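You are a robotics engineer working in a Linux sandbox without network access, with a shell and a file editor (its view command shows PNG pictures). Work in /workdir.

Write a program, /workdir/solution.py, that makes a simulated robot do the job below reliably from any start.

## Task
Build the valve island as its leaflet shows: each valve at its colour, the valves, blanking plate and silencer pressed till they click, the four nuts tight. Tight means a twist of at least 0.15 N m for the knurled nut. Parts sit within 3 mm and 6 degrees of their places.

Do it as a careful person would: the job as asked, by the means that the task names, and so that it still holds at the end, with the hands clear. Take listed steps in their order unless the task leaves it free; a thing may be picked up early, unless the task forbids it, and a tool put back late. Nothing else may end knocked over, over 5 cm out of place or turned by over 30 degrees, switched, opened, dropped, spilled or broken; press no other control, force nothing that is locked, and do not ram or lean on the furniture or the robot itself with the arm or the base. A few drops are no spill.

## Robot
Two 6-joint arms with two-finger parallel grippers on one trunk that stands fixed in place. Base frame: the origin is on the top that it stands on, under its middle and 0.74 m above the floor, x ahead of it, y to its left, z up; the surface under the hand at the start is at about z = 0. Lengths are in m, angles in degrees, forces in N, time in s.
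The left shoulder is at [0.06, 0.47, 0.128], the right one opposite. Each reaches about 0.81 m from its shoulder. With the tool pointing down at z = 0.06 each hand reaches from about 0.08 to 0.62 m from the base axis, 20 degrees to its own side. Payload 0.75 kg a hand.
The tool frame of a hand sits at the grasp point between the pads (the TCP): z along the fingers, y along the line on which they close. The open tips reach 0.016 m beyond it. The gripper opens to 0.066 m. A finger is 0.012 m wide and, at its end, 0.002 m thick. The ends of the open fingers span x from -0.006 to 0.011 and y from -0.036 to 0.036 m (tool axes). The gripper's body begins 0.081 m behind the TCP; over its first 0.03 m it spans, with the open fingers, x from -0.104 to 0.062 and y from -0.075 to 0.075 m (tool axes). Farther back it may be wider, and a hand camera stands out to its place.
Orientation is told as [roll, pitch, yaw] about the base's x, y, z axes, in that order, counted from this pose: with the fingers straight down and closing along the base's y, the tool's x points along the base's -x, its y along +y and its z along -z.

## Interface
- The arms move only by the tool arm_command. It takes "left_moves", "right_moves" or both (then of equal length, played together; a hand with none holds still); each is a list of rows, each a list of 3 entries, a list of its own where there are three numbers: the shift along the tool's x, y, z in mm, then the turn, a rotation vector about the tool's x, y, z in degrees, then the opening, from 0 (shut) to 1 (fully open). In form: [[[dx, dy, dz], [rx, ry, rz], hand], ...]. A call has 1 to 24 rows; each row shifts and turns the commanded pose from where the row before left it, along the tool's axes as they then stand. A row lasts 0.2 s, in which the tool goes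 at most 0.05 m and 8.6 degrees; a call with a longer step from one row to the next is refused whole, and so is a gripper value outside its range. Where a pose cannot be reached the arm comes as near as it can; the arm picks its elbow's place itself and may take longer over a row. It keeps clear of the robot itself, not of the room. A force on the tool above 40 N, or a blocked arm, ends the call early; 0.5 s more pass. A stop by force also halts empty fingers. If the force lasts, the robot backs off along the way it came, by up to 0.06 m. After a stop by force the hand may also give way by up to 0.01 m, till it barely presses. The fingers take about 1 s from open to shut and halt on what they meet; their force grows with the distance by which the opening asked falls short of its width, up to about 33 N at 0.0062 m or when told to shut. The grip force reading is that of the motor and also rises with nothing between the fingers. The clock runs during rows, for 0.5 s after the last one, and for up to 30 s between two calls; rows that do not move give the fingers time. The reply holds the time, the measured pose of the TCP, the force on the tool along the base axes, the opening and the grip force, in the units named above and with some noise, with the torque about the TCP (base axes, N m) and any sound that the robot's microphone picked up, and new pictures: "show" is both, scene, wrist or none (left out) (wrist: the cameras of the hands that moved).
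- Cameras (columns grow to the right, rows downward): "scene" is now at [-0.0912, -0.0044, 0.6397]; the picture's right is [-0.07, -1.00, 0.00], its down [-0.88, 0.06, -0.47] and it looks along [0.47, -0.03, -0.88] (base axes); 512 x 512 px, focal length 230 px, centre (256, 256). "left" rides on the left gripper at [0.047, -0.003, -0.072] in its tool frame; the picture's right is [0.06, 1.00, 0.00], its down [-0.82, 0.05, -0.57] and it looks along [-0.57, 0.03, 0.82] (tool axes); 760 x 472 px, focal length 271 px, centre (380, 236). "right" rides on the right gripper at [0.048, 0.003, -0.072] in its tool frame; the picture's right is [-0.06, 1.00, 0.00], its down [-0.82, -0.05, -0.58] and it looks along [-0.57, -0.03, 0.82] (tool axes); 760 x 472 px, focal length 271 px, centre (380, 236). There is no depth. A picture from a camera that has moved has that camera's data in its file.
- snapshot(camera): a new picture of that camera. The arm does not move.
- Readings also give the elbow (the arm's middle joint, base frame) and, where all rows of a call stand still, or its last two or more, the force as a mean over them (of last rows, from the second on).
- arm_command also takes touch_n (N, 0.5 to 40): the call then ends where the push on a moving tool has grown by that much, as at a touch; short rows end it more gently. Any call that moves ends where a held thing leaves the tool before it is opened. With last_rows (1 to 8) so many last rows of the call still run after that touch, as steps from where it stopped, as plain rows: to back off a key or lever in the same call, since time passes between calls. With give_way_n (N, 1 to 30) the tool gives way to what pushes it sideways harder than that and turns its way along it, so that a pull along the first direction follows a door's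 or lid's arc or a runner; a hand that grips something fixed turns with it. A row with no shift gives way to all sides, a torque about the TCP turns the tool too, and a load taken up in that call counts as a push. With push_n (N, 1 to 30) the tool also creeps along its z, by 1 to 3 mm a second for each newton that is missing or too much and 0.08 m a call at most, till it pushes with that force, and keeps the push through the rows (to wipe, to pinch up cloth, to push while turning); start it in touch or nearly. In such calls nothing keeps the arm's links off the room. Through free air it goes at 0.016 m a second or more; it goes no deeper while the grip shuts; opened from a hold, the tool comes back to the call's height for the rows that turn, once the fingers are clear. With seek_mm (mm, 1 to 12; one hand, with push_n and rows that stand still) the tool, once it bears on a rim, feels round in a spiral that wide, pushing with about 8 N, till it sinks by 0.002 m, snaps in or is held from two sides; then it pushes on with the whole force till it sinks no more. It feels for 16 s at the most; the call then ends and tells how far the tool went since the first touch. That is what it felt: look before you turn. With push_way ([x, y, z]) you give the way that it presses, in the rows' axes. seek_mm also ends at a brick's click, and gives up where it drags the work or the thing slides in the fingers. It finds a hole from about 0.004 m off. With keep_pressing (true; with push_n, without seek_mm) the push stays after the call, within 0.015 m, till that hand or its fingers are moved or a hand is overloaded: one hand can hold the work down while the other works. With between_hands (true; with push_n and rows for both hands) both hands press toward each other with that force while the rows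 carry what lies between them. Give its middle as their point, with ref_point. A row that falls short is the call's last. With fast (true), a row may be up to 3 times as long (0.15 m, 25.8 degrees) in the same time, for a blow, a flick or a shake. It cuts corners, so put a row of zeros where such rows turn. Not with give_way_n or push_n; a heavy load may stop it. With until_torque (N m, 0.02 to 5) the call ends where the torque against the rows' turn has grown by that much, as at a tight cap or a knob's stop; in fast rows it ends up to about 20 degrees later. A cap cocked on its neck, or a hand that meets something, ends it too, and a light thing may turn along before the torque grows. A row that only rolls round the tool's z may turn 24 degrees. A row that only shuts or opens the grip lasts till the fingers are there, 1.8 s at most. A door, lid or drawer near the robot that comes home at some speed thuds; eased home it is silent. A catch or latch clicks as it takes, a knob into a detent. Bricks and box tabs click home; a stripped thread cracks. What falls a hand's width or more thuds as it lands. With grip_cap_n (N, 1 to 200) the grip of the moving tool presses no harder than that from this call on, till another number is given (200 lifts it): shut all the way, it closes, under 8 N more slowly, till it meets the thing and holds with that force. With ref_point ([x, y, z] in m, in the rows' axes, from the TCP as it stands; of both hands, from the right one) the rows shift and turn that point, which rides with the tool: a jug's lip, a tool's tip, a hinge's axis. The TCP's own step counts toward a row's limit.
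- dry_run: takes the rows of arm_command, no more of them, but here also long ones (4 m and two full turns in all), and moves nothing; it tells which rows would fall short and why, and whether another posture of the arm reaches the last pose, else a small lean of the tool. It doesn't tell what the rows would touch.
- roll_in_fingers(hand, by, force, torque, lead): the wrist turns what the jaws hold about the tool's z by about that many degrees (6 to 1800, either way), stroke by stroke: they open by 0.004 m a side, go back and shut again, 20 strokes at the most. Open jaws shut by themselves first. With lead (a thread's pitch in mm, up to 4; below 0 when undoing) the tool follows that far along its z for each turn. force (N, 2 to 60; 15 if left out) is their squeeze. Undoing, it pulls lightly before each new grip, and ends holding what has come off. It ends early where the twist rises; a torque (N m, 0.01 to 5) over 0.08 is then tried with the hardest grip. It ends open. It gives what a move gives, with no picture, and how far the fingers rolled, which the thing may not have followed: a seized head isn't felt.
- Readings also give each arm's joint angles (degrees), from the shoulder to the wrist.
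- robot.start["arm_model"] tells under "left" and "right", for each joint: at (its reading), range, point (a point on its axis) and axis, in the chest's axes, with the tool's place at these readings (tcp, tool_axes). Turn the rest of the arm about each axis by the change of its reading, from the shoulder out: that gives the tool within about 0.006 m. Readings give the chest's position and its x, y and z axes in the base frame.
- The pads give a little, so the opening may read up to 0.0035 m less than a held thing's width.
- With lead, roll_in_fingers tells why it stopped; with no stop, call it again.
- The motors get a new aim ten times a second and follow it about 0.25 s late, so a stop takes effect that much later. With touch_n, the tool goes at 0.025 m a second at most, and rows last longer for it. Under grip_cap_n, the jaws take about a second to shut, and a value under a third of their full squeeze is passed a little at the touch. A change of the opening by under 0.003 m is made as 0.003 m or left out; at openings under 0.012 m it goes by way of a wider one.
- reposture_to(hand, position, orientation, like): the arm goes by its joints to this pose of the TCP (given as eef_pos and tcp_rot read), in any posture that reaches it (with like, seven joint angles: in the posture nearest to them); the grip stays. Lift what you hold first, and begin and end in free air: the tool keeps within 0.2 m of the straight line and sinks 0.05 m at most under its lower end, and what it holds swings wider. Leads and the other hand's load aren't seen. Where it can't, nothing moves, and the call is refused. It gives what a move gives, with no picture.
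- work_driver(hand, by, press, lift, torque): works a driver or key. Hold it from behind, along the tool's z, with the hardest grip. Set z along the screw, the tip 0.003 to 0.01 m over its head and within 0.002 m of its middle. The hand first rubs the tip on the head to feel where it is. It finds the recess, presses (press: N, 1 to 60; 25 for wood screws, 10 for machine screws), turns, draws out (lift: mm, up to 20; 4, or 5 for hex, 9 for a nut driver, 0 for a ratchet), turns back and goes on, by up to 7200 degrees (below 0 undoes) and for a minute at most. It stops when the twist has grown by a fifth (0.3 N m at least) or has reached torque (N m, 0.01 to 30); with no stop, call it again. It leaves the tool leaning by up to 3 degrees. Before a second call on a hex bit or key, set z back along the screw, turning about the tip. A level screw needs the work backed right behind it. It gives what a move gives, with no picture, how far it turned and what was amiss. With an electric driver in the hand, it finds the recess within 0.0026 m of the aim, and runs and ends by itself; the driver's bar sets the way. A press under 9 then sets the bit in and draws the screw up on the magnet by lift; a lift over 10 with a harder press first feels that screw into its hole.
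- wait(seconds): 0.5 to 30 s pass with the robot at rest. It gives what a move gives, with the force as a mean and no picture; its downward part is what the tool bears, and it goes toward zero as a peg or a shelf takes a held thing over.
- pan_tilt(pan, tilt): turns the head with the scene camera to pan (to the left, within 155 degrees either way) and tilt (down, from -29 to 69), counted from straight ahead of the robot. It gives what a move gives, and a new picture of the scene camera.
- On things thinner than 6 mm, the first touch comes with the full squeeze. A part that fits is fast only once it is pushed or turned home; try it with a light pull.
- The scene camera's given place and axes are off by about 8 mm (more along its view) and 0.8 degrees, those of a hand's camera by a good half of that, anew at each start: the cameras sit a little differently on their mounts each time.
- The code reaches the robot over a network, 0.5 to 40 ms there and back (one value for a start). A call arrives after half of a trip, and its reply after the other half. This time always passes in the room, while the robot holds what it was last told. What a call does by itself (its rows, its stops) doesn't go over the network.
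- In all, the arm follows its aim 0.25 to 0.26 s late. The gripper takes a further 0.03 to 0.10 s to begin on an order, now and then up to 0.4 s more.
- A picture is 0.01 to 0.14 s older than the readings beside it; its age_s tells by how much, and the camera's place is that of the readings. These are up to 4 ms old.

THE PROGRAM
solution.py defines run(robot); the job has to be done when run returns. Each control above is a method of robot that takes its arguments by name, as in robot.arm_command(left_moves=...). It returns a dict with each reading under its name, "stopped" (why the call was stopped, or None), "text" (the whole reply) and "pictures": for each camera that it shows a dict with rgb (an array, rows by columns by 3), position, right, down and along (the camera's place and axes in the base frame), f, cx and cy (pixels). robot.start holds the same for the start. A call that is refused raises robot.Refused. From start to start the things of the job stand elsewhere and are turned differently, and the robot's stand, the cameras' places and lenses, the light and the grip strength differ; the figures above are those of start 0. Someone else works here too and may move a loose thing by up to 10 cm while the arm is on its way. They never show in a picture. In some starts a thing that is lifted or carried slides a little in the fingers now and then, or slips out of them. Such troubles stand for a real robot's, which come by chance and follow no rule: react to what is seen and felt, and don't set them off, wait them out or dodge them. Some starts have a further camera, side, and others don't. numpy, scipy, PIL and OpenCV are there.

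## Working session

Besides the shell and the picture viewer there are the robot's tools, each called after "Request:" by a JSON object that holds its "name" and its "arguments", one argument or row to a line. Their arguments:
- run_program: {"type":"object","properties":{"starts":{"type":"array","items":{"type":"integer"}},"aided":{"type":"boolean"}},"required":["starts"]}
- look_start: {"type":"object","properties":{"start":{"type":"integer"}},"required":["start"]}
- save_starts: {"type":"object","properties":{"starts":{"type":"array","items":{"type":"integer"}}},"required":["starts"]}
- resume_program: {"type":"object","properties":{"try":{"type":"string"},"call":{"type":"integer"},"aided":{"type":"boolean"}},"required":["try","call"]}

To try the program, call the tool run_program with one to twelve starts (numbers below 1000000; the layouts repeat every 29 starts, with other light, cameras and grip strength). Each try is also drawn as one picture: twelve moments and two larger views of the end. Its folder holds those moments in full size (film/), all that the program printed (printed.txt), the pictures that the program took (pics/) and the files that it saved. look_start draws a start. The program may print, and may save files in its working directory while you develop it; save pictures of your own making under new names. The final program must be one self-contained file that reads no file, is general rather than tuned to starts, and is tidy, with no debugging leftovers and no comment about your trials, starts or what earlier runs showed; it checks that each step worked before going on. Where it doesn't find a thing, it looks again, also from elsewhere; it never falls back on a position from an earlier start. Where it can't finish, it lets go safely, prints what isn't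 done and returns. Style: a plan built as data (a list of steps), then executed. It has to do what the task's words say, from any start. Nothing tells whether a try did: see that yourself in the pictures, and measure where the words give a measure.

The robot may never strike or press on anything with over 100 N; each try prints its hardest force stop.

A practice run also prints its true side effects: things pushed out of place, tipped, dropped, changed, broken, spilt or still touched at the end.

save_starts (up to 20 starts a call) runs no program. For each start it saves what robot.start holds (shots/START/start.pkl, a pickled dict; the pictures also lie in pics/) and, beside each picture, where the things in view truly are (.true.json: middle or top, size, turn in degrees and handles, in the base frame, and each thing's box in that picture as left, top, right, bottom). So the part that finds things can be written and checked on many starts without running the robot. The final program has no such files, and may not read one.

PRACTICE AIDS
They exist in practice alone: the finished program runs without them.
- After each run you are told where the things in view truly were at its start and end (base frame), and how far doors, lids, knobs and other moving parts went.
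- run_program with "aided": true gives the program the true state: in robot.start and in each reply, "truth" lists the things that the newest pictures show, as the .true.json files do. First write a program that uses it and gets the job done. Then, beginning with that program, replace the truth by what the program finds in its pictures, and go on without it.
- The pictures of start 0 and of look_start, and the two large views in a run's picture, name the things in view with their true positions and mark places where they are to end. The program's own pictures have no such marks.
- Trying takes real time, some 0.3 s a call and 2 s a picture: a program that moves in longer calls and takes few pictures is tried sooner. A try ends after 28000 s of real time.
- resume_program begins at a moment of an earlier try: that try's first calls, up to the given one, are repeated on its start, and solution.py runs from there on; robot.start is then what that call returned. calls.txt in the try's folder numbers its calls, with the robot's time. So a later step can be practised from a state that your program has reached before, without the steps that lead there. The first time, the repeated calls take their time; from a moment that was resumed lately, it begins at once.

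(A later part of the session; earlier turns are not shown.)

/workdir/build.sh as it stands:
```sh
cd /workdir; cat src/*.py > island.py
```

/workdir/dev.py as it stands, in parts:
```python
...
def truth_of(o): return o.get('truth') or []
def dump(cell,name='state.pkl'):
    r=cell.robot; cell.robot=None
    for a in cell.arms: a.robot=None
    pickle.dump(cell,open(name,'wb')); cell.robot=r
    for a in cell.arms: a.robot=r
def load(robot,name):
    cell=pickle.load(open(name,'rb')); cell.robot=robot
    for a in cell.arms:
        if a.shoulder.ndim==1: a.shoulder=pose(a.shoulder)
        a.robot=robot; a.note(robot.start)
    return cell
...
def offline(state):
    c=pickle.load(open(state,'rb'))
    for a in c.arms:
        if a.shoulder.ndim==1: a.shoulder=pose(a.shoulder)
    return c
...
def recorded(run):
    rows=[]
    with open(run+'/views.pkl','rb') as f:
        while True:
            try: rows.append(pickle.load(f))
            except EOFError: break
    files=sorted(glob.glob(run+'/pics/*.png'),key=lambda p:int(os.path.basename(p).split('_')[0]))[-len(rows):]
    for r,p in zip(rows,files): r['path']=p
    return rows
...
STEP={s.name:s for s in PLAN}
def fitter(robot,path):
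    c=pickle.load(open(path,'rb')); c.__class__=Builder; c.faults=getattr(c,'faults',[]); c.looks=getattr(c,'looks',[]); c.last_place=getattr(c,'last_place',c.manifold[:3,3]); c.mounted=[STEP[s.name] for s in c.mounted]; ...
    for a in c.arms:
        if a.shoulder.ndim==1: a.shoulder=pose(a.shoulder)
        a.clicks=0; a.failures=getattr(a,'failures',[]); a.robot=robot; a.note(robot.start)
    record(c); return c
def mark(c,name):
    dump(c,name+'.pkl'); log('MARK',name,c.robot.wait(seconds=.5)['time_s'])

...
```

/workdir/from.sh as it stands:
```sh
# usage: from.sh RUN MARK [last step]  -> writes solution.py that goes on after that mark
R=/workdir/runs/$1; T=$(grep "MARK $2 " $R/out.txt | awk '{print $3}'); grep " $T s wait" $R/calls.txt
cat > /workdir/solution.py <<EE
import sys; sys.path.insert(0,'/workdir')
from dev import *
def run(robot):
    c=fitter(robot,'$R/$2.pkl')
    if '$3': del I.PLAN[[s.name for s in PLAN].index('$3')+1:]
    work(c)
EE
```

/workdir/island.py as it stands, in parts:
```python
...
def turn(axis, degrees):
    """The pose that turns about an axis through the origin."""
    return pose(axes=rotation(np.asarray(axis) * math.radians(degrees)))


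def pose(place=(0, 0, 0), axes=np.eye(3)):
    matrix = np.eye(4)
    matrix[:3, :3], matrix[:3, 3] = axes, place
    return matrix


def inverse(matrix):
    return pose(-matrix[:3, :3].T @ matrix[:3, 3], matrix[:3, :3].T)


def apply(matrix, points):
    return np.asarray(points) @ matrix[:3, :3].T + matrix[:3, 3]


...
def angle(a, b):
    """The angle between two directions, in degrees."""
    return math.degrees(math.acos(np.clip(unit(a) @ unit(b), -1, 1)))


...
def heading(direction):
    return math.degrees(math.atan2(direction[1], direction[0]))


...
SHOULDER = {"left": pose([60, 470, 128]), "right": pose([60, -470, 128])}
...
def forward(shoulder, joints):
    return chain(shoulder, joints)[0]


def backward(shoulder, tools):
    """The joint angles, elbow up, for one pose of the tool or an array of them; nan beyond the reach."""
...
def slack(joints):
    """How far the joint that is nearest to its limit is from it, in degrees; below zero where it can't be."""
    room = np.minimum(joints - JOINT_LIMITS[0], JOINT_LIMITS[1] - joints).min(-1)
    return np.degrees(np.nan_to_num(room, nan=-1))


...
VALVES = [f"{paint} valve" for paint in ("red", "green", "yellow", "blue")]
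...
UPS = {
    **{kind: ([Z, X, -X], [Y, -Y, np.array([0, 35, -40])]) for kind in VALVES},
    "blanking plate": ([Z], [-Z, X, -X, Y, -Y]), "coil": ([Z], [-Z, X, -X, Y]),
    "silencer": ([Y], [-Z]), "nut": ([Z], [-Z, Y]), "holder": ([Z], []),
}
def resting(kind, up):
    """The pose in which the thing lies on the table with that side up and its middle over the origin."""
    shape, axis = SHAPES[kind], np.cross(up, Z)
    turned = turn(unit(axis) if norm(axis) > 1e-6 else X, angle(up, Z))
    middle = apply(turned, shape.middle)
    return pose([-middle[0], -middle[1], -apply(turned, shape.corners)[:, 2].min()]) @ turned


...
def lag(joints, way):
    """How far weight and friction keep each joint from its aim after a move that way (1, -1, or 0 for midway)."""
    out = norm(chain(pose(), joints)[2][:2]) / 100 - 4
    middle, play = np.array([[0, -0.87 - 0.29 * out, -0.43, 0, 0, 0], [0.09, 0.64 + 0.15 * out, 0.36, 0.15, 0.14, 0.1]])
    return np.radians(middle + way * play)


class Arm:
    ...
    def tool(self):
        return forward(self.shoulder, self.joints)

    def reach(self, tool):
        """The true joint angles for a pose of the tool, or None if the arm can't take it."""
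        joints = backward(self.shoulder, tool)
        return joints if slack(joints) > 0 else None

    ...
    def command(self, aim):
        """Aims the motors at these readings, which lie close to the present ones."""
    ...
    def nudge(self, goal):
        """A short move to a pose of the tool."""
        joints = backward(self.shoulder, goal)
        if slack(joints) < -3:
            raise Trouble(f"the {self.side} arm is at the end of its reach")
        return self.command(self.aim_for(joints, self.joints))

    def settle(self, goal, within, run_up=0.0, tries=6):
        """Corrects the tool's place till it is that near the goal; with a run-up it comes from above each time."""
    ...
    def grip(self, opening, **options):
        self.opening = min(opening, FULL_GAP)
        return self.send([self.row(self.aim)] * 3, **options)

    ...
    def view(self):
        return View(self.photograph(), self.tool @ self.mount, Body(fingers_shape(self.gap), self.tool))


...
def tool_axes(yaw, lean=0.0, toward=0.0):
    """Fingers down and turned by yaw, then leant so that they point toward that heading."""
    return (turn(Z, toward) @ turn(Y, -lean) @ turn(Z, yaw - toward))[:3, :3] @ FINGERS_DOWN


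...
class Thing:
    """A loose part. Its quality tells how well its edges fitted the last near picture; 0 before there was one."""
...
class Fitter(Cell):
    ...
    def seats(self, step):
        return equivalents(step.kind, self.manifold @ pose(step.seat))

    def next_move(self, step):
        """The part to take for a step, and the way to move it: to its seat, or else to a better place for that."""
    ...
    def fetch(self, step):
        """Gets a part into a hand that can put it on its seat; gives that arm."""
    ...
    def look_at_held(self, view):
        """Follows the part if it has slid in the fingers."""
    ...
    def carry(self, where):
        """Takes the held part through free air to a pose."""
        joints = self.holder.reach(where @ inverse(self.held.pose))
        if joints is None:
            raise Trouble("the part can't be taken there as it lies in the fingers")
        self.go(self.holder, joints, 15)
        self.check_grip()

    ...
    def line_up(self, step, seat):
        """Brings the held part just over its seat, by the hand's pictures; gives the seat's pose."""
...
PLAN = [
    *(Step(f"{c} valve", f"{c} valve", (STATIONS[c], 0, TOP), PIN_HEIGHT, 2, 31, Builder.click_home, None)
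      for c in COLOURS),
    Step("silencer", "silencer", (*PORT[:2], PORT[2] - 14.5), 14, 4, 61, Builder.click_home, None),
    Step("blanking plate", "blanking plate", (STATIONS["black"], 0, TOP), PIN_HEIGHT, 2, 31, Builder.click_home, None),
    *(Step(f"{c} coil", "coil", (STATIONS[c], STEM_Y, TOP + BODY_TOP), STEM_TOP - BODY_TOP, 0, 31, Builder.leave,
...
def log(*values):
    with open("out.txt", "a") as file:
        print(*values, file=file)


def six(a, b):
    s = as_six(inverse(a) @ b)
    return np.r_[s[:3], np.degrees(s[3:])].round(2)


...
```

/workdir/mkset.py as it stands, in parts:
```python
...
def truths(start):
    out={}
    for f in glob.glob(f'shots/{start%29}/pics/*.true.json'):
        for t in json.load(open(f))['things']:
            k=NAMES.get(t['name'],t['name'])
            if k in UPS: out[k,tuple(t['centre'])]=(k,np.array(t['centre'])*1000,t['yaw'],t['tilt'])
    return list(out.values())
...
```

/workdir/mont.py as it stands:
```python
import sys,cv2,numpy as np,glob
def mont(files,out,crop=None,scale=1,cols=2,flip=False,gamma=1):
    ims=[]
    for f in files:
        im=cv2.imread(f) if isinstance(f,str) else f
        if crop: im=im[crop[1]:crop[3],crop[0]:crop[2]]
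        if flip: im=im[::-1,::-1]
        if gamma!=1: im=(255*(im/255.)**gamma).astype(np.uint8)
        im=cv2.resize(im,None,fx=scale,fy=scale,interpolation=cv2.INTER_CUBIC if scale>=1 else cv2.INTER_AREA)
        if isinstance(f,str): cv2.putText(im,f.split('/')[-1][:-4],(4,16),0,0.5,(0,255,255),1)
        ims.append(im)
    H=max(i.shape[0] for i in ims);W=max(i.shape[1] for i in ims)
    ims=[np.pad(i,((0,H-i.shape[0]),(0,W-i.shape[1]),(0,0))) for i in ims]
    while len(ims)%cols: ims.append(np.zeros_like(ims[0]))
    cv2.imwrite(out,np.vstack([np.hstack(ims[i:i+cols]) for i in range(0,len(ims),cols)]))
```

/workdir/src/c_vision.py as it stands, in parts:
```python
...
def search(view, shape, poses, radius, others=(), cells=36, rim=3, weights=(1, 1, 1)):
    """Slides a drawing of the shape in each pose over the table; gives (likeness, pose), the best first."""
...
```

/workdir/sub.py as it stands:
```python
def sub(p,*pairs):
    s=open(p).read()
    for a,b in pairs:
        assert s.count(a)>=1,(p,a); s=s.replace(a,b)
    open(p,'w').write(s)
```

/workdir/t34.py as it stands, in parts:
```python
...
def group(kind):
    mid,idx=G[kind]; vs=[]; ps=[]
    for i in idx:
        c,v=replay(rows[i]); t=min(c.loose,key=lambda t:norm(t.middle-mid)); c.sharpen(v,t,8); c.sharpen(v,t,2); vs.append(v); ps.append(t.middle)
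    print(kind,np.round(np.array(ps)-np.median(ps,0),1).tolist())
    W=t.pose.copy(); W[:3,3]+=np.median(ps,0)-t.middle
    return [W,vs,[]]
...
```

```bash
cd /workdir && cat > plan.py <<'E'
from dev import *
from mkset import truths
import types,copy
def layout(start,rng):
    T=[t for f in glob.glob(f'shots/{start%29}/pics/*.true.json') for t in json.load(open(f))['things']]
    m=[t for t in T if t['name']=='valve manifold'][0]; l=[t for t in T if 'leaflet' in t['name']]
    c=offline('runs/039_start6/ready.pkl'); c.__class__=Builder
    for a in c.arms: a.failures=[]; a.offsets=np.zeros(6); a.shoulder=SHOULDER[a.side]
    c.manifold=pose(np.r_[m['centre'][:2],0]*1000)@turn(Z,m['yaw'])@pose([5.4,3.75,0])
    if l: c.leaflet=pose(np.r_[l[0]['centre'][:2],0]*1000)@turn(Z,l[0]['yaw'])@pose([0,-68,0])
    c.loose=[]
    for k,p,yaw,tilt in truths(start):
        up=UPS[k][0][0]
        if k in VALVES and tilt>45: up=[X,-X][rng.integers(2)]; yaw=rng.uniform(0,360)
        if k=='silencer' and tilt<45: w=pose(p*[1,1,0]+[0,0,3.5])
        else: w=pose(p*[1,1,0])@turn(Z,yaw)@resting(k,up)
        c.loose.append(Thing(k,w,1))
    return c
def simulate(c):
    out=[]
    for step in PLAN:
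        s=[]
        for i in range(6):
            try: thing,way=c.next_move(step)
            except Trouble as t: s.append('!!'+str(t)); break
            lean=lambda w: round(angle(-(w@way.grip.pose)[:3,2],Z))
            s.append(f"{way.arm.side[0]}{way.grip.width}/{lean(way.start)}"+(f">{lean(way.stop)}" if way.stop is not None else f"({way.cost:.0f})"))
            if way.stop is None: c.loose.remove(thing); break
            thing.pose=way.stop
        else: s.append('!!loop')
        c.mounted.append(step); out.append(step.name.split()[-1][0]+':'+','.join(s))
    return out
if __name__=='__main__':
    for s in range(int(sys.argv[1]),29,2):
        t=time.time(); c=layout(s,np.random.default_rng(s)); n=len(c.loose)
        print(s,n,c.manifold[:2,3].round(),' '.join(simulate(c)),round(time.time()-t),flush=True)
E
python - <<'E'
import sys; sys.path.insert(0,'/workdir')
from dev import *
c=offline('runs/039_start6/ready.pkl'); print(c.manifold[:3,3],heading(c.manifold[:3,0]),c.leaflet[:3,3],heading(c.leaflet[:3,0]))
from plan import layout
c=layout(6,np.random.default_rng(0)); print(c.manifold[:3,3],heading(c.manifold[:3,0]),c.leaflet[:3,3],heading(c.leaflet[:3,0]))
E
python plan.py 0 > o1.txt 2>&1 & python plan.py 1 > o2.txt 2>&1; wait; sort -n o1.txt o2.txt
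```

```text
[375.77  23.58   0.  ] -96.171481401439 [484.78 -53.91   0.  ] -84.0
[377.17  23.24   0.  ] -96.00000000000001 [484.78 -53.91   0.  ] -84.0
0 14 [224. -31.] v:l60/0>0,l9/45>45,l30/0(0) v:l9/30>60,l30/15(4) v:l9/30>60,l30/15(4) v:l30/15(4) s:r18/0>0,r18/45(12) p:r60/0(12) c:r28/0(0) c:r28/0(1) c:r28/0(8) c:r28/0(10) n:l23/0>0,r23/0(0) n:l23/0(0) n:l23/0(0) n:l23/15>15,l23/0(0) 10
1 14 [ 179. -211.] v:l30/0>0,r30/0(1) v:l9/45>45,r30/15(4) v:l9/45>45,r30/15(4) v:l9/45>45,r30/15(4) s:r18/0>0,r18/45(13) p:r60/0(12) c:r28/0(3) c:r28/0(1) c:r28/0(1) c:r28/0(7) n:l23/0>0,r23/0(3) n:l23/0>0,r23/0(0) n:l23/0>0,r23/0(0) n:l23/0>0,r23/0(0) 8
2 14 [283. -80.] v:l30/0>0,r30/0(0) v:l30/0>0,r30/15(4) v:l60/0>0,l60/0>0,l9/30>60,l30/15(4) v:l30/15(4) s:r18/45(12) p:r60/0(12) c:r28/0(0) c:r28/0(1) c:r28/0(3) c:r28/0(7) n:l23/0>0,r23/0(0) n:l23/0>0,r23/0(0) n:l23/0>0,r23/0(0) n:!!no nut is in sight and in reach 13
3 14 [ 233. -108.] v:l9/45>45,r30/0(0) v:l9/30>60,l30/15(4) v:l9/45>45,l30/15(4) v:l9/45>45,l30/15(4) s:r18/0>0,r18/45(12) p:r60/0(12) c:r28/0(0) c:r28/0(1) c:r28/0(1) c:r28/0(7) n:l23/0>0,r23/0(0) n:l23/0>0,r23/0(0) n:l23/0>0,r23/0(0) n:l23/0>0,r23/0(0) 8
4 14 [ 313. -102.] v:l9/30>60,r30/0(0) v:l9/45>45,r30/15(4) v:l9/45>45,r30/15(4) v:l9/30>60,r30/15(4) s:r18/30(13) p:r60/0(12) c:r28/0(0) c:r28/0(1) c:r28/0(7) c:r28/0(7) n:l23/0>0,r23/0(0) n:l23/0>0,r23/0(0) n:l23/0>0,r23/0(0) n:l23/0>0,r23/0(0) 7
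5 14 [298. -21.] v:l9/30>60,l30/0(0) v:l9/45>45,l30/15(4) v:l9/45>45,l30/15(4) v:l60/30>60,l30/15(4) s:r18/45(12) p:r60/0(12) c:r28/0>0,l28/0(0) c:r28/15(3) c:r28/0(1) c:r28/0(1) n:l23/0(0) n:l23/0(0) n:l23/0(0) n:l23/0>0,r23/0(0) 7
6 15 [377.  23.] v:l30/0(0) v:r9/45>45,l30/15(4) v:l60/0>0,l9/30>60,l30/15(4) v:l9/45>45,l30/15(4) s:r18/0>0,r18/45(12) p:r60/0(12) c:l28/0(0) c:r28/0>0,l28/0(1) c:r28/30(8) c:r28/15(6) n:l23/0(0) n:l23/0(0) n:l23/0(0) n:l23/15>15,r23/0(2) 8
7 14 [ 304. -123.] v:l9/45>45,l30/0(0) v:l9/45>45,l30/15(4) v:l9/30>60,r30/15(4) v:l60/30>60,r30/15(4) s:r18/30(13) p:r60/0(16) c:r28/0(0) c:r28/0(1) c:r28/0(1) c:r28/15(13) n:l23/0(0) n:l23/0>0,r23/0(1) n:l23/0>0,r23/0(0) n:!!no nut is in sight and in reach 6
8 14 [ 336. -136.] v:l9/45>45,l30/0(0) v:r60/45>45,r30/15(4) v:l9/30>60,r30/15(4) v:l9/45>45,r30/15(4) s:r18/45(12) p:r60/0(12) c:r28/0(0) c:r28/0(2) c:r28/0(6) c:r40/15>15,r28/0(1) n:l23/0(0) n:l23/0>0,r23/0(0) n:l23/0>0,r23/0(0) n:l23/0>0,r23/0(0) 7
9 14 [ 334. -112.] v:l30/0>0,r30/0(0) v:l9/45>45,r30/15(4) v:l9/45>45,r30/15(4) v:l9/45>45,r30/15(4) s:r18/30(19) p:r60/0(12) c:r28/0(0) c:r28/0(1) c:r28/0(8) c:r28/0(9) n:l23/0>0,r23/0(0) n:l23/0>0,r23/0(0) n:l23/0>0,r23/0(0) n:l23/0>0,r23/0(0) 7
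10 15 [309. -49.] v:l60/0>0,l60/0>0,l9/45>45,l30/0(0) v:r60/45>45,l30/15(4) v:l60/0>0,l9/45>45,l30/15(4) v:l9/45>45,r30/15(4) s:r18/45(13) p:r60/0(12) c:l28/0(0) c:l28/0(1) c:r28/0(1) c:r28/0(1) n:l23/0(0) n:l23/0(0) n:l23/0>0,r23/0(0) n:l23/0>0,r23/0(0) 14
11 14 [ 224. -108.] v:l9/45>45,r30/0(0) v:l9/30>60,r30/15(4) v:l9/45>45,r30/15(4) v:l30/15(4) s:r18/30(13) p:r60/0(12) c:r28/0(0) c:r28/0(1) c:r28/0(1) c:r28/0(1) n:l23/0>0,r23/0(0) n:l23/0>0,r23/0(0) n:r23/15>15,r23/0(0) n:l23/0(3) 6
12 14 [ 313. -117.] v:l30/0(0) v:l9/45>45,l30/15(4) v:l9/45>45,r30/15(4) v:l30/0>0,r30/15(4) s:r18/0>0,r18/45(12) p:r60/0(12) c:r28/0(0) c:r28/0(1) c:r28/0(1) c:r28/15(5) n:l23/0(0) n:l23/0>0,r23/0(0) n:l23/0>0,r23/0(0) n:!!no nut is in sight and in reach 10
13 14 [345. -99.] v:l9/30>60,l30/0(0) v:r9/45>45,l30/15(4) v:l9/45>45,r30/15(4) v:l30/0>0,r30/15(4) s:r18/30(13) p:r60/0(12) c:r28/15(3) c:r28/0(1) c:r28/0(1) c:r28/0(1) n:l23/0(0) n:l23/0>0,r23/0(0) n:l23/0>0,r23/0(0) n:r23/15>15,r23/0(0) 8
14 14 [ 226. -124.] v:l9/45>45,l30/0(0) v:r9/45>45,r30/15(4) v:l9/45>45,r30/15(4) v:l9/45>45,r30/15(4) s:r18/45(13) p:r60/0(12) c:r28/0(0) c:r28/0(1) c:r28/0(1) c:r28/15(10) n:l23/0(0) n:l23/0(0) n:l23/0>0,r23/0(0) n:l23/15>15,r23/0(0) 6
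15 15 [242.  92.] v:l9/45>45,l30/0(0) v:l9/30>60,l30/15(4) v:l9/45>45,l30/15(4) v:l9/45>45,l30/15(4) s:r18/30(13) p:r60/0(12) c:l28/0(0) c:l28/0(1) c:r28/15(3) c:r28/15(3) n:l23/0(0) n:l23/0(0) n:l23/0(0) n:l23/0(0) 5
16 14 [149. -95.] v:l9/45>45,l30/0(0) v:l9/45>45,r30/15(4) v:l9/45>45,l30/15(4) v:l9/45>45,r30/15(4) s:r18/30(13) p:r60/0(12) c:r28/0(0) c:r28/0(1) c:r28/0(2) c:r28/0(9) n:l23/0(0) n:l23/0(0) n:l23/0(1) n:l23/0>0,r23/0(0) 6
17 14 [293.  13.] v:l9/45>45,l30/0(0) v:l9/45>45,l30/15(4) v:l9/45>45,l30/15(4) v:l9/45>45,l30/15(4) s:r18/45(12) p:r60/0(12) c:l28/0(0) c:l28/0(1) c:r28/0(1) c:r28/0(1) n:l23/0(0) n:l23/0(0) n:l23/0(0) n:l23/0(0) 5
18 15 [246.  74.] v:l9/30>60,l30/0(0) v:l30/15(4) v:l9/45>45,l30/15(4) v:l30/15(4) s:r18/45(12) p:l60/15(16) c:r28/0(0) c:r28/15(3) c:r28/15(5) c:r28/30(14) n:l23/0(0) n:l23/0(0) n:l23/0(0) n:l23/0(0) 4
19 14 [326. -97.] v:l9/30>60,l30/0(0) v:r9/45>45,l30/15(4) v:l60/0>0,l9/30>60,r30/15(4) v:l30/0>0,r30/15(4) s:r18/0>0,r18/45(12) p:r60/0(12) c:r28/0(1) c:r28/0(1) c:r28/0(1) c:r28/0(8) n:l23/0(0) n:l23/0>0,r23/0(0) n:l23/0>0,r23/0(0) n:l23/15>15,r23/0(0) 12
20 15 [284. 113.] v:l9/15>15,l9/30>60,l30/0(0) v:l30/15(4) v:l60/0>0,l9/30>60,l30/15(4) v:l30/15(7) s:r18/45(12) p:r60/30>30,l60/0(12) c:l28/0(0) c:l28/0(1) c:r28/30(9) c:r28/30(9) n:l23/0(0) n:l23/0(0) n:l23/0(0) n:l23/0(0) 8
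21 14 [389. -59.] v:l30/0(0) v:l9/30>60,l30/15(4) v:l9/45>45,r30/15(4) v:l9/30>60,r30/15(4) s:r18/45(12) p:r60/0(12) c:r28/30(7) c:r28/15(3) c:r28/0(2) c:r28/15>15,r28/0(1) n:l23/0(0) n:!!no hand can reach the seat n:l23/0>0,r23/0(0) n:l23/0>0,r23/0(0) 5
22 14 [218.  11.] v:l9/45>45,l30/0(0) v:l9/45>45,l30/15(4) v:l9/45>45,l30/15(4) v:l9/30>60,l30/15(4) s:r18/45(13) p:r60/0(12) c:l28/0(0) c:r28/15(3) c:r28/0(1) c:r28/0(1) n:l23/0(0) n:l23/0(0) n:l23/0(0) n:l23/0(0) 6
23 14 [206. -97.] v:l30/0(0) v:l30/15(4) v:l9/30>60,l30/15(4) v:l9/45>45,r30/15(4) s:r18/30(13) p:r60/0(12) c:r28/0(0) c:r28/0(1) c:r28/0(1) c:r28/0(1) n:l23/0(0) n:l23/0(0) n:l23/0>0,r23/0(0) n:l23/0>0,r23/0(0) 5
24 14 [219.  91.] v:l9/45>45,l30/0(0) v:l30/15(7) v:l9/45>45,l30/15(4) v:l30/15(7) s:r18/45(12) p:r60/0(12) c:l28/15(3) c:r28/0>0,l28/0(1) c:r28/15(6) c:r28/0(1) n:l23/0(0) n:l23/0(0) n:l23/0(0) n:l23/0(0) 5
25 14 [241.   0.] v:l30/0(2) v:l9/45>45,l30/15(4) v:l9/45>45,l30/15(4) v:l9/45>45,l30/15(4) s:r18/30(13) p:r60/0(12) c:r28/0(0) c:r28/0(1) c:r28/0(1) c:r28/0(4) n:r23/0(2) n:l23/0(0) n:l23/0(0) n:l23/0(0) 5
26 15 [ 171. -130.] v:l9/30>60,l30/0(0) v:l9/30>60,l30/15(4) v:l60/0>0,l9/45>45,l30/15(4) v:l30/0>0,r30/15(4) s:r18/30(15) p:r60/0(12) c:r28/0(0) c:r28/0(1) c:r28/0(1) c:r28/0(1) n:l23/0(0) n:r23/0(0) n:l23/0>0,r23/0(0) n:l23/15>15,r23/0(0) 9
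27 14 [276. -87.] v:l9/45>45,r30/0(0) v:l9/45>45,r30/15(4) v:l9/45>45,l30/15(4) v:l30/15(4) s:r18/30(16) p:r60/0(12) c:r28/0(0) c:r28/0(1) c:r28/0(2) c:r40/15>15,r28/0(1) n:l23/0>0,r23/0(0) n:l23/0>0,r23/0(0) n:l23/0>0,r23/0(0) n:l23/0>0,r23/0(0) 8
28 14 [323.  16.] v:l9/30>60,l30/0(0) v:r9/15>15,l9/15>15,l9/15>15,l9/45>45,l30/15(4) v:l9/45>45,l30/15(4) v:l30/15(4) s:r18/45(12) p:r60/15(15) c:r28/0(0) c:r28/0(1) c:r28/0(2) c:r28/15(6) n:l23/0(0) n:l23/0(0) n:l23/0(0) n:l23/0(0) 14
```

```bash
cd /workdir && cat > t52.py <<'E'
from plan import *
for s in range(29):
    c=layout(s,np.random.default_rng(s)); row=[]
    for step in PLAN[-4:]:
        p=apply(c.manifold,step.seat); best=[]
        for h in (0,8,16,24):
            b=(99,None)
            for arm in c.arms:
                for lean in np.arange(0,16,.5):
                    ax=tool_axes(heading(p-arm.shoulder[:3,3]),lean,heading(p-arm.shoulder[:3,3]))
                    q=arm.reach(pose(p+Z*(9.5+h)-ax@PAD,ax))
                    if q is not None: b=min(b,(lean,-round(slack(q)))); break
            best.append(b)
        row.append('/'.join(f'{l:g}' for l,_ in best)+f'[{-best[1][1]}]')
    if any(not r.startswith('0/0/0/0') or int(r.split('[')[1][:-1])<14 for r in row): print(s,c.manifold[:2,3].round(),row)
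print(np.degrees(JOINT_LIMITS))
E
python t52.py; python - <<'E'
import pickle
d=pickle.load(open('/workdir/shots/21/start.pkl','rb'))
for j in d['arm_model']['right']['joints'] if 'joints' in d['arm_model']['right'] else d['arm_model']['right'].items(): print(j)
E
```

```text
6 [377.  23.] ['0/0/0/0[41]', '0/0/0/0[34]', '0/0/0/0[22]', '0/0/0/0[10]']
21 [389. -59.] ['0/0/0/0[32]', '0/0/0/1[5]', '0/0/0/0[23]', '0/0/0/0[32]']
[[-165.  -95.   22. -150.   12. -170.]
 [ 165.   67.  170.  150.  123.  170.]]
('at', [63.39, 37.14, 0.0, 35.35, 0.1, 108.53, 63.19])
('range', [[-175.0, 175.0], [-104.0, 70.0], [0.0, 0.0], [2.0, 178.0], [-175.0, 175.0], [-105.0, 126.0], [-175.0, 175.0]])
('point', [[0.06, -0.47, -0.048], [0.06, -0.47, 0.0], [0.06, -0.47, 0.0], [0.1624, -0.2656, 0.2032], [0.2478, -0.0951, 0.2634], [0.2905, -0.0098, 0.2935], [0.2895, -0.0114, 0.1888]])
('axis', [[0.0, 0.0, 1.0], [-0.8941, 0.4479, 0.0], [0.0, 0.0, 0.0], [-0.8941, 0.4479, 0.0], [0.4271, 0.8527, 0.3009], [-0.8943, 0.4474, 0.0016], [-0.0094, -0.0151, -0.9998]])
('slides', [False, False, False, False, False, False, False])
('tcp', [0.2887, -0.0128, 0.0938])
('tool_axes', [[-1.0, -0.0033, 0.0087], [-0.0034, 0.9999, -0.0151], [-0.0086, -0.0151, -0.9998]])
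```

```bash
cd /workdir && sh build.sh && sh from.sh 039_start6 red_valve && cat > solution.py <<'E'
import sys; sys.path.insert(0,'/workdir')
from dev import *
def run(robot):
    c=fitter(robot,'/workdir/runs/039_start6/red_valve.pkl'); step=STEP['green valve']
    arm=c.fetch(step); seat=c.seats(step)[0]
    c.carry(pose(Z*32)@seat); seat=c.line_up(step,seat)
    mark(c,'lined'); pickle.dump(seat,open('seat.pkl','wb'))
    D=[]
    def rec(r): D.append((arm.aim.copy(),arm.read.copy(),np.r_[r[arm.side+'_ft_force'],r[arm.side+'_moment']])); return r
    grid=[(0,y) for y in (0,1,2,3,4,-1,-2,-3,-4)]+[(x,0) for x in (1,2,3,-1,-2,-3)]+[(0,0)]
    for dx,dy in grid:
        goal=seat@pose([dx,dy,12])@inverse(c.held.pose)
        arm.nudge(pose(Z*6)@goal); arm.settle(goal,.4,run_up=6)
        out=[six(seat,arm.tool@c.held.pose)]
        q0,a0,t0=arm.joints,arm.aim,arm.tool
        for d in (4,8,12):
            r=rec(arm.command(a0+backward(arm.shoulder,pose(-Z*d)@t0)-q0)); out.append(six(seat,arm.tool@c.held.pose)[:3])
        log('dip',dx,dy,*out,r[arm.side+'_ft_force'])
        arm.command(a0+backward(arm.shoulder,pose(Z*6)@t0)-q0)
        if (dx,dy) in ((0,4),(0,-4),(3,0),(-3,0)): c.look_at_held(arm.view())
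    pickle.dump(D,open('D.pkl','wb'))
    print(''.join(l for l in open('out.txt') if l.startswith(('dip','move','   rel','   held','   grip'))))
E
```

```text
112 208.3 s wait
```

Request:
{"name": "resume_program", "arguments": {
  "try": "039_start6",
  "call": 112
}}

```text
start 6: the program crashed; ended at 208 s after 0 calls; force stops 0; side effects: none; picture: runs/041_start6/film.png
truly, at the start (base frame, m): valve manifold middle [0.374, 0.029, 0.025], turned -96.0 degrees; solenoid coil middle [0.211, -0.034, 0.014], turned -95.0 degrees; solenoid coil middle [0.131, -0.158, 0.014], turned -66.0 degrees; solenoid coil middle [0.158, -0.3, 0.014], turned 180.0 degrees; solenoid coil middle [0.464, -0.312, 0.014], turned -156.0 degrees; red valve middle [0.289, 0.348, 0.036], turned -90.0 degrees; knurled nut middle [0.514, 0.213, 0.007], turned -92.0 degrees; green valve middle [0.197, 0.083, 0.015], turned -78.0 degrees; knurled nut middle [0.233, 0.291, 0.007], turned -4.0 degrees; yellow valve middle [0.242, 0.438, 0.015], turned 2.0 degrees; knurled nut middle [0.452, 0.413, 0.007], turned -75.0 degrees; blue valve middle [0.137, 0.294, 0.015], turned -65.0 degrees; knurled nut middle [0.421, 0.517, 0.007], turned 134.0 degrees; silencer middle [0.23, -0.334, 0.009], turned -84.0 degrees; blanking plate middle [0.209, -0.199, 0.01], turned -132.0 degrees; silencer holder middle [0.38, -0.305, 0.009], turned -90.0 degrees
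truly, at the end (base frame, m): valve manifold middle [0.374, 0.029, 0.025], turned -96.0 degrees; solenoid coil middle [0.211, -0.034, 0.014], turned -95.0 degrees; solenoid coil middle [0.131, -0.158, 0.014], turned -66.0 degrees; solenoid coil middle [0.158, -0.3, 0.014], turned 180.0 degrees; solenoid coil middle [0.464, -0.312, 0.014], turned -156.0 degrees; red valve middle [0.388, 0.133, 0.07], turned -96.0 degrees; green valve middle [0.197, 0.083, 0.015], turned -78.0 degrees; knurled nut middle [0.233, 0.291, 0.007], turned -4.0 degrees; yellow valve middle [0.242, 0.438, 0.015], turned 2.0 degrees; knurled nut middle [0.452, 0.413, 0.007], turned -75.0 degrees; blue valve middle [0.137, 0.294, 0.015], turned -65.0 degrees; knurled nut middle [0.421, 0.517, 0.007], turned 134.0 degrees; silencer middle [0.23, -0.334, 0.009], turned -84.0 degrees; blanking plate middle [0.209, -0.199, 0.01], turned -132.0 degrees; valve island leaflet middle [0.586, -0.039, 0.133], turned -82.0 degrees; silencer holder middle [0.38, -0.305, 0.009], turned -90.0 degrees
Traceback (most recent call last):
  File "solution.py", line 4, in run
    c=fitter(robot,'/workdir/runs/039_start6/red_valve.pkl'); step=STEP['green valve']
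  File "/workdir/dev.py", line 95, in fitter
    c=pickle.load(open(path,'rb')); c.__class__=Builder; c.faults=getattr(c,'faults',[]); c.looks=getattr(c,'looks',[]); c.last_place=getattr(c,'last_place',c.manifold[:3,3]); c.mounted=[STEP[s.name] for s in c.mounted]; c.robot=robot
TypeError: Grip.__new__() missing 1 required positional argument: 'steady'
```

```bash
cd /workdir && python - <<'E'
from sub import sub
sub('dev.py',("def dump(cell,","""class _Any(tuple):
    def __new__(cls,*a): return tuple.__new__(cls,a)
    name=property(lambda s:s[0])
class _U(pickle.Unpickler):
    def find_class(self,m,n):
        if n in('Grip','Step'): return _Any
        if n.startswith('Builder.'): return None
        return super().find_class(m,n)
def uload(f): return _U(open(f,'rb') if isinstance(f,str) else f).load()
def dump(cell,"""),
("    c=pickle.load(open(path,'rb')); c.__class__=Builder","    c=uload(path); c.__class__=Builder"),
("    c=pickle.load(open(state,'rb'))\n","    c=uload(state); c.mounted=[STEP[s.name] for s in c.mounted]\n"),
("rows.append(pickle.load(f))","rows.append(uload(f)); rows[-1]['mounted']=[STEP[s.name] for s in rows[-1]['mounted']]"))
E
python -c "
from dev import *
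c=offline('runs/039_start6/red_valve.pkl'); print(c.mounted); print(len(recorded('runs/039_start6')))"
```

```text
[Step(name='red valve', kind='red valve', seat=(-110, 0, 34.0), depth=10.0, rest=2, lean=31, finish=<function Builder.click_home at 0x7fe468217c40>, after=None)]
413
```

Request:
{"name": "resume_program", "arguments": {
  "try": "039_start6",
  "call": 112
}}

```text
start 6: the program ran to its end; ended at 460 s after 284 calls; force stops 0; side effects: vi valve green is still touched; picture: runs/042_start6/film.png
truly, at the start (base frame, m): valve manifold middle [0.374, 0.029, 0.025], turned -96.0 degrees; solenoid coil middle [0.211, -0.034, 0.014], turned -95.0 degrees; solenoid coil middle [0.131, -0.158, 0.014], turned -66.0 degrees; solenoid coil middle [0.158, -0.3, 0.014], turned 180.0 degrees; solenoid coil middle [0.464, -0.312, 0.014], turned -156.0 degrees; red valve middle [0.289, 0.348, 0.036], turned -90.0 degrees; knurled nut middle [0.514, 0.213, 0.007], turned -92.0 degrees; green valve middle [0.197, 0.083, 0.015], turned -78.0 degrees; knurled nut middle [0.233, 0.291, 0.007], turned -4.0 degrees; yellow valve middle [0.242, 0.438, 0.015], turned 2.0 degrees; knurled nut middle [0.452, 0.413, 0.007], turned -75.0 degrees; blue valve middle [0.137, 0.294, 0.015], turned -65.0 degrees; knurled nut middle [0.421, 0.517, 0.007], turned 134.0 degrees; silencer middle [0.23, -0.334, 0.009], turned -84.0 degrees; blanking plate middle [0.209, -0.199, 0.01], turned -132.0 degrees; silencer holder middle [0.38, -0.305, 0.009], turned -90.0 degrees
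truly, at the end (base frame, m): valve manifold middle [0.373, 0.03, 0.025], turned -95.0 degrees; solenoid coil middle [0.211, -0.034, 0.014], turned -95.0 degrees; solenoid coil middle [0.131, -0.158, 0.014], turned -66.0 degrees; solenoid coil middle [0.158, -0.3, 0.014], turned 180.0 degrees; solenoid coil middle [0.464, -0.312, 0.014], turned -156.0 degrees; red valve middle [0.386, 0.134, 0.07], turned -95.0 degrees; green valve middle [0.382, 0.088, 0.082], turned -96.0 degrees; knurled nut middle [0.233, 0.291, 0.007], turned -4.0 degrees; yellow valve middle [0.242, 0.438, 0.015], turned 2.0 degrees; knurled nut middle [0.452, 0.413, 0.007], turned -75.0 degrees; blue valve middle [0.137, 0.294, 0.015], turned -65.0 degrees; knurled nut middle [0.421, 0.517, 0.007], turned 134.0 degrees; silencer middle [0.23, -0.334, 0.009], turned -84.0 degrees; blanking plate middle [0.209, -0.199, 0.01], turned -132.0 degrees; valve island leaflet middle [0.586, -0.039, 0.133], turned -82.0 degrees; silencer holder middle [0.38, -0.305, 0.009], turned -90.0 degrees
0.03  0.16 -0.03 -0.06]
move green valve [194.  74.  36.] left 3.9 30 lean 15 None
   gripped 0.65 91 [-0.42  0.23 -0.57  0.09 -0.11  0.17]
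   held 0.81 129 [ 0.3   0.2   0.39  0.11 -0.3  -0.16]
   rel [-0.58 -1.3  17.22 -0.14 -0.05 -0.39]
   held 0.83 133 [ 0.17  0.01  0.05 -0.01 -0.17 -0.15]
   rel [ 0.49 -0.1   0.13  0.01 -0.21 -0.39]
dip 0 0 [ 0.2  -0.55 10.5  -0.29  0.16  0.  ] [ 0.26 -0.43  6.9 ] [ 0.42 -0.21  2.87] [0.52 0.07 0.5 ] [0.9, -0.3, 5.8]
dip 0 1 [ 0.07  1.09 12.21 -0.19  0.08 -0.11] [-0.72  1.06  8.08] [0.47 0.13 6.47] [0.45 0.07 6.39] [-1.1, -0.7, 15.1]
dip 0 2 [-0.72  1.99 12.93 -0.09  0.08 -0.01] [ 0.22  2.59 11.87] [ 0.25  2.79 10.16] [0.62 2.89 8.89] [4.2, -4.6, 2.4]
dip 0 3 [ 0.04  2.94 13.21 -0.1  -0.   -0.33] [-0.01  3.19 11.43] [ 0.41  3.51 10.86] [1.14 3.94 9.78] [2.0, -3.4, 2.2]
dip 0 4 [ 0.22  3.89 12.22  0.01 -0.11 -0.06] [ 0.43  4.22 11.22] [ 0.74  4.64 10.75] [1.09 4.77 8.85] [4.1, -4.9, 3.2]
   held 0.83 133 [ 0.09 -0.01 -0.05  0.1  -0.1   0.12]
dip 0 -1 [-0.41 -0.96 10.97 -0.09  0.17 -0.06] [-0.61 -1.26  7.95] [-0.24 -0.63  4.14] [ 0.31 -0.52  0.42] [1.0, -0.7, 5.1]
dip 0 -2 [ 0.28 -1.86 11.39  0.01  0.07 -0.29] [-0.14 -1.73  7.28] [-0.59 -1.39  4.28] [-0.43 -1.17  0.48] [0.8, -1.6, 5.3]
dip 0 -3 [-0.61 -4.02 11.67 -0.18  0.15  0.03] [-0.31 -4.31  9.47] [ 0.67 -3.86  8.88] [ 1.04 -3.45  8.71] [4.4, -6.8, 7.6]
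dip 0 -4 [ 0.09 -3.87 11.3   0.02  0.04  0.1 ] [-0.11 -4.02  8.7 ] [ 1.55 -2.91  8.45] [ 1.51 -2.67  8.3 ] [-0.6, -1.2, 15.7]
   held 0.83 133 [ 0.04  0.01  0.01 -0.07 -0.06  0.29]
dip 1 0 [ 0.95 -0.16 12.17 -0.17 -0.07 -0.11] [ 1.04 -0.45 10.27] [ 1.46 -0.1   8.47] [2.05 0.53 8.49] [5.1, -8.2, 4.2]
dip 2 0 [ 1.88 -0.09 11.97 -0.26  0.23 -0.22] [ 2.1  -0.33  9.38] [2.61 0.28 8.6 ] [3.07 1.36 8.45] [5.9, -8.3, 5.9]
dip 3 0 [ 3.43 -0.54 11.57 -0.16 -0.08 -0.21] [ 3.55 -0.2   8.88] [4.55 0.86 8.64] [4.65 1.21 8.59] [-0.3, -1.5, 16.0]
   held 0.81 129 [ 0.04 -0.07  0.11 -0.1  -0.03  0.07]
dip -1 0 [-1.18 -0.18 11.13  0.02  0.   -0.25] [-1.14  0.16 10.44] [-0.87 -0.1   9.74] [0.19 0.54 8.76] [2.5, -3.5, 3.8]
dip -2 0 [-2.05 -0.07 10.29 -0.18  0.01 -0.15] [-1.29 -0.23  7.58] [-0.6  -1.31  3.57] [-0.47 -0.89  0.37] [0.0, -1.1, 6.2]
dip -3 0 [-3.8   0.61 11.34  0.02  0.2  -0.2 ] [-3.84  0.8   8.84] [-3.28  1.48  8.59] [-2.43  2.37  8.42] [0.1, -2.8, 15.3]
   held 0.8 128 [-0.11 -0.07  0.21 -0.43  0.01  0.15]
dip 0 0 [-0.32  0.2  11.65  0.1  -0.01 -0.02] [ 0.12  0.   10.93] [0.6  0.49 9.54] [1.33 0.82 8.97] [3.2, -6.0, 3.3]
```

```bash
cd /workdir && cat > t53.py <<'E'
from dev import *
import re
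for run in sorted(glob.glob('runs/03[6-9]*')):
    if not os.path.exists(run+'/views.pkl'): continue
    rows=recorded(run); L=open(run+'/out.txt').read().split('\n'); step=None; view=None; seq=[]
    for l in L:
        if l.startswith('STEP'): step=l[5:]
        if l.startswith('move'): mv=l; seq=[]
        if l.startswith('#view'): view=int(l.split()[1])
        if l.startswith('   rel'): rel=np.array(re.findall(r'-?[\d.]+',l),float); rv=view
        if l.startswith(('   lowered','   felt')) and step and ('valve' in step or 'coil' in step):
            v=np.array(re.findall(r'-?[\d.]+',l),float); r=rows[rv]
            w=int(re.search(r' (\d+) lean',mv).group(1))
            if w not in(28,30): continue
            eye=apply(inverse(r['manifold']@pose(STEP[step].seat)),r['camera'][:3,3])
            if v[2]<3.5 or not seq: print(run[5:],step,r['side'],'eye',eye.round(),'rel',rel[:3].round(1),'IN ' if v[2]<3.5 else 'out',v[:3].round(1))
            seq.append(v)
E
python t53.py | sort -k4,4 -k3,3 | awk '{$1=$1};1'
```

```text
039_start5 red coil left eye [ 3. -50. 141.] rel [-0. -0.3 -0.8] IN [ 0.3 0.8 -1. ]
039_start6 green coil left eye [ -5. 41. 140.] rel [-0.2 -0.1 -0.3] IN [ 0.8 -0.8 0.4]
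039_start6 red coil left eye [ -3. 43. 142.] rel [ 0. -0.5 -0.6] IN [ 0.2 0.3 -1.6]
039_start6 red coil left eye [ -3. 43. 142.] rel [ 0. -0.5 -0.6] out [-0.1 0.1 4.1]
036_start23 yellow valve left eye [ -4. 28. 133.] rel [ 0.5 -0.2 1.2] IN [ 0.8 -1. -0.6]
039_start3 green valve left eye [ 5. -66. 111.] rel [ 0.3 -0.5 -0. ] IN [-0.5 0.4 1.2]
039_start5 blue valve left eye [ -2. 26. 127.] rel [ 0.4 -0.3 1. ] out [0.9 0.3 6.3]
039_start5 blue valve left eye [ -3. 26. 125.] rel [-0.4 -0.4 -0.4] IN [-0. 0.9 0.8]
039_start6 blue valve left eye [ -3. 23. 127.] rel [-0.1 0.3 0.4] IN [0.4 0.4 0.3]
039_start6 green valve left eye [ -4. 22. 125.] rel [ 0.1 -0.2 0.9] IN [0.8 1. 1. ]
039_start6 green valve left eye [ -4. 23. 125.] rel [0.4 0.6 0.2] out [-0.2 0. 6.8]
039_start6 red valve left eye [ -4. 48. 117.] rel [-0.7 0.2 -0.1] out [-0. -0.5 6.2]
039_start6 red valve left eye [ -5. 42. 119.] rel [-0.5 0.4 -0.3] IN [-0.3 -0.5 -0.5]
039_start7 green valve left eye [ -1. 23. 128.] rel [-0.2 -0.4 0.9] IN [ 1.1 -0.9 -0. ]
039_start7 green valve left eye [ -1. 24. 129.] rel [-0.1 -0. 2.3] out [2. 0.2 7.9]
039_start7 red valve left eye [ 1. 49. 117.] rel [0.1 0.2 1.7] out [ 0.5 -0.3 7.8]
039_start7 red valve left eye [ -2. 44. 119.] rel [-0.2 -0.2 0.2] IN [ 0.2 -0.7 -0.8]
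036_start23 green coil right eye [ -0. 49. 143.] rel [ 0.5 -0. -0.2] IN [-0.2 0.4 -0.3]
036_start23 red coil right eye [ -1. 49. 143.] rel [ 0.1 -0.1 -0.3] IN [ 0.1 0.5 -0.2]
036_start23 yellow coil right eye [ -0. 51. 144.] rel [0.3 0.6 0.1] IN [-0.7 0.4 -0.2]
036_start23 yellow coil right eye [ -0. 51. 144.] rel [0.3 0.6 0.1] out [-0.2 0.6 6.3]
037_start23 blue coil right eye [ -1. 49. 144.] rel [0.2 0.1 0.3] IN [-0.5 0.6 -0.8]
037_start23 blue coil right eye [ -1. 49. 144.] rel [0.2 0.1 0.3] out [0.4 0.3 6.7]
039_start1 blue coil right eye [ 7. 49. 151.] rel [-0.5 0.2 -0.4] IN [ 1.1 -0.7 -0.6]
039_start1 blue coil right eye [ 7. 49. 151.] rel [-0.5 0.2 -0.4] out [ 0.2 -0.3 6.2]
039_start1 green coil right eye [ 8. 46. 152.] rel [-0.2 -0. 0.2] IN [ 0.4 -0.6 -0.2]
039_start1 green coil right eye [ 8. 46. 152.] rel [-0.2 -0. 0.2] out [-0.6 -0.4 6.1]
039_start1 red coil right eye [ 9. 49. 152.] rel [0.7 0.5 0.3] IN [ 0.3 -0.3 0.1]
039_start1 red coil right eye [ 9. 49. 152.] rel [0.7 0.5 0.3] out [-0.6 -0.3 12.3]
039_start1 yellow coil right eye [ 8. 47. 152.] rel [-0.2 0.3 -0.5] IN [-0.5 -0.1 0.5]
039_start3 green coil right eye [ 1. 44. 137.] rel [ 0.2 0. -0.2] out [-0.8 0.1 24.7]
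039_start3 green coil right eye [ 1. 44. 137.] rel [ 0.4 -0.6 -0.1] out [-1.3 -0.6 29.3]
039_start3 green coil right eye [ 1. 45. 138.] rel [ 0.1 -0.1 -0.1] out [-1. -0.1 24.4]
039_start3 green coil right eye [ 1. 45. 138.] rel [ 0.3 0.2 -0.2] out [ 0.3 0. 24.9]
039_start3 green coil right eye [ 1. 46. 136.] rel [ 0.3 0.3 -0.1] out [-0.9 -0.1 25.8]
039_start3 green coil right eye [ 2. 44. 137.] rel [0. 0.2 0.1] out [-0.8 0.1 25. ]
039_start3 red coil right eye [ 2. 43. 138.] rel [-0.2 -0.7 0.9] IN [ 0.1 0.1 -0.7]
039_start4 blue coil right eye [ 5. 47. 148.] rel [ 0.1 0.1 -0.8] IN [0. 0.3 0.4]
039_start4 blue coil right eye [ 5. 47. 148.] rel [ 0.1 0.1 -0.8] out [-0.4 0.1 5.4]
039_start4 green coil right eye [ 5. 46. 149.] rel [-0.2 -0.1 0.7] IN [ 0.5 -1.1 -0.6]
039_start4 green coil right eye [ 5. 46. 149.] rel [-0.2 -0.1 0.7] out [-0.2 -0.2 9.1]
039_start4 red coil right eye [ 6. 48. 151.] rel [0.2 0.1 0.5] out [ 0.8 0.3 39.1]
039_start4 red coil right eye [ 7. 46. 150.] rel [ 0. 0.2 -0.1] IN [ 0.2 -0.8 -0.4]
039_start4 yellow coil right eye [ -5. -49. 149.] rel [-0.2 -0. 0.5] IN [0.1 0.1 0.7]
039_start4 yellow coil right eye [ -5. -49. 149.] rel [-0.2 -0. 0.5] out [-0.1 0.3 7.3]
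039_start5 blue coil right eye [ -2. 44. 151.] rel [ 0.3 0.5 -1. ] IN [ 0.5 -0.7 -0.4]
039_start5 green coil right eye [ -5. 66. 137.] rel [ 0.1 -0.3 0.1] IN [-1.2 -0.8 0.2]
039_start5 yellow coil right eye [ -3. 44. 151.] rel [-0.1 -0.6 -0.2] IN [ 0.1 -1.4 -0.9]
039_start6 blue coil right eye [ 2. 19. 150.] rel [ 0.2 -0.3 -0.2] IN [0.4 0.7 0.1]
039_start6 blue coil right eye [ 2. 19. 150.] rel [ 0.2 -0.3 -0.2] out [0.6 0.5 7.1]
039_start6 yellow coil right eye [ 5. 0. 151.] rel [ 0.2 -0.1 -0.7] IN [-1.3 1.6 0.8]
039_start7 green coil right eye [ 8. 50. 141.] rel [ 0. -0.7 0.2] IN [ 0.1 -0.6 0.2]
039_start7 red coil right eye [ 5. 52. 143.] rel [-0.1 -0.4 1.3] IN [-0.1 0.2 0.2]
039_start7 yellow coil right eye [ 6. 52. 139.] rel [ 0. -0.2 -0.4] IN [ 0.1 -0.2 3.2]
039_start7 yellow coil right eye [ 6. 52. 139.] rel [ 0. -0.2 -0.4] IN [-0.5 0.8 0.8]
036_start23 blue valve right eye [ -1. 68. 104.] rel [ 0. -0.2 -0.2] IN [-0.4 0. 1.7]
039_start1 blue valve right eye [ 8. 21. 138.] rel [ 0. -0.2 1. ] IN [ 0.7 -0.7 0.6]
039_start1 green valve right eye [ 8. 71. 110.] rel [-0.4 0.6 0. ] IN [-0.3 -0.4 1.6]
039_start1 red valve right eye [ 8. 46. 129.] rel [-0.2 -0.2 0.7] IN [-0.3 -2.3 0.5]
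039_start1 red valve right eye [ 8. 46. 129.] rel [-0.2 -0.2 0.7] out [-0.6 -1.6 4.5]
039_start1 yellow valve right eye [ 8. 70. 112.] rel [-0.1 -0.4 -0.1] IN [-0.2 -0.6 1.2]
039_start3 red valve right eye [ 2. 45. 114.] rel [ 0.1 0.2 -0.4] IN [-0.4 -0.8 -0.2]
039_start4 blue valve right eye [ 6. 68. 111.] rel [-0.3 0. 1.7] IN [ 0.4 -0.7 1.5]
039_start4 green valve right eye [ -6. -69. 110.] rel [0.5 0.4 0.5] IN [0.6 0. 1.5]
039_start4 red valve right eye [ 5. 48. 126.] rel [-0.8 -0.2 -0. ] IN [-0.1 -1.4 1.6]
039_start4 yellow valve right eye [ 4. 24. 134.] rel [ 0.4 -0.2 -0. ] IN [ 0.6 -1. 0.9]
039_start5 green valve right eye [ -1. 66. 113.] rel [ 0.1 0.2 -0.6] IN [ 0. -1.6 1.7]
039_start5 yellow valve right eye [ -2. 21. 135.] rel [ 0.2 -0. 0.1] IN [-0.5 -1.6 -0.9]
039_start7 blue valve right eye [ 5. 70. 101.] rel [-0.3 0.1 0.4] IN [-0.2 -0.1 1.6]
039_start7 yellow valve right eye [ 5. 71. 102.] rel [ 0.2 0.5 -0.2] IN [-0.5 -0.2 1.7]
```

```bash
cd /workdir && cat > t54.py <<'E'
from dev import *
def jacobian(q):
    t=forward(pose(),q); cols=[]
    for d in np.eye(6)*1e-5:
        u=forward(pose(),q+d); cols.append(np.r_[(u-t)[:3,3]/1000,Rotation.from_matrix(u[:3,:3]@t[:3,:3].T).as_rotvec()]*1e5)
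    return np.array(cols).T
if __name__=='__main__':
    D=pickle.load(open(sys.argv[1],'rb'))
    e=np.array([a-r for a,r,w in D]); tau=np.array([-jacobian(r).T@w for a,r,w in D])
    print(np.degrees(D[0][1]))
    for j in range(6):
        A=np.c_[e[:,j],np.ones(len(e))]; k=np.linalg.lstsq(A,tau[:,j],rcond=None)[0]
        print(j+1,'K',k.round(2),'zero at',np.degrees(-k[1]/k[0]).round(2),'res',(A@k-tau[:,j]).std().round(3),'range',np.degrees([e[:,j].min(),e[:,j].max()]), tau[:,j].min().round(2),tau[:,j].max().round(2))
    print(np.degrees(lag(D[0][1],0)))
E
python t54.py runs/042_start6/D.pkl
```

```text
[-53.55  25.81  84.62  10.29  61.4  126.13]
1 K [76.55  0.2 ] zero at -0.15 res 0.287 range [-0.1   0.21] -0.32 0.94
2 K [182.32   4.41] zero at -1.39 res 1.158 range [-1.61  0.5 ] -0.5 7.58
3 K [203.86   2.74] zero at -0.77 res 0.973 range [-0.32  0.4 ] 0.88 5.12
4 K [14.67 -0.11] zero at 0.42 res 0.11 range [-0.2  0.5] -0.35 0.19
5 K [24.8   1.05] zero at -2.43 res 0.764 range [-0.86 -0.05] -0.34 2.33
6 K [0.8  0.02] zero at -1.36 res 0.034 range [-0.52  0.15] -0.06 0.08
[ 0.   -1.06 -0.43  0.    0.    0.  ]
```

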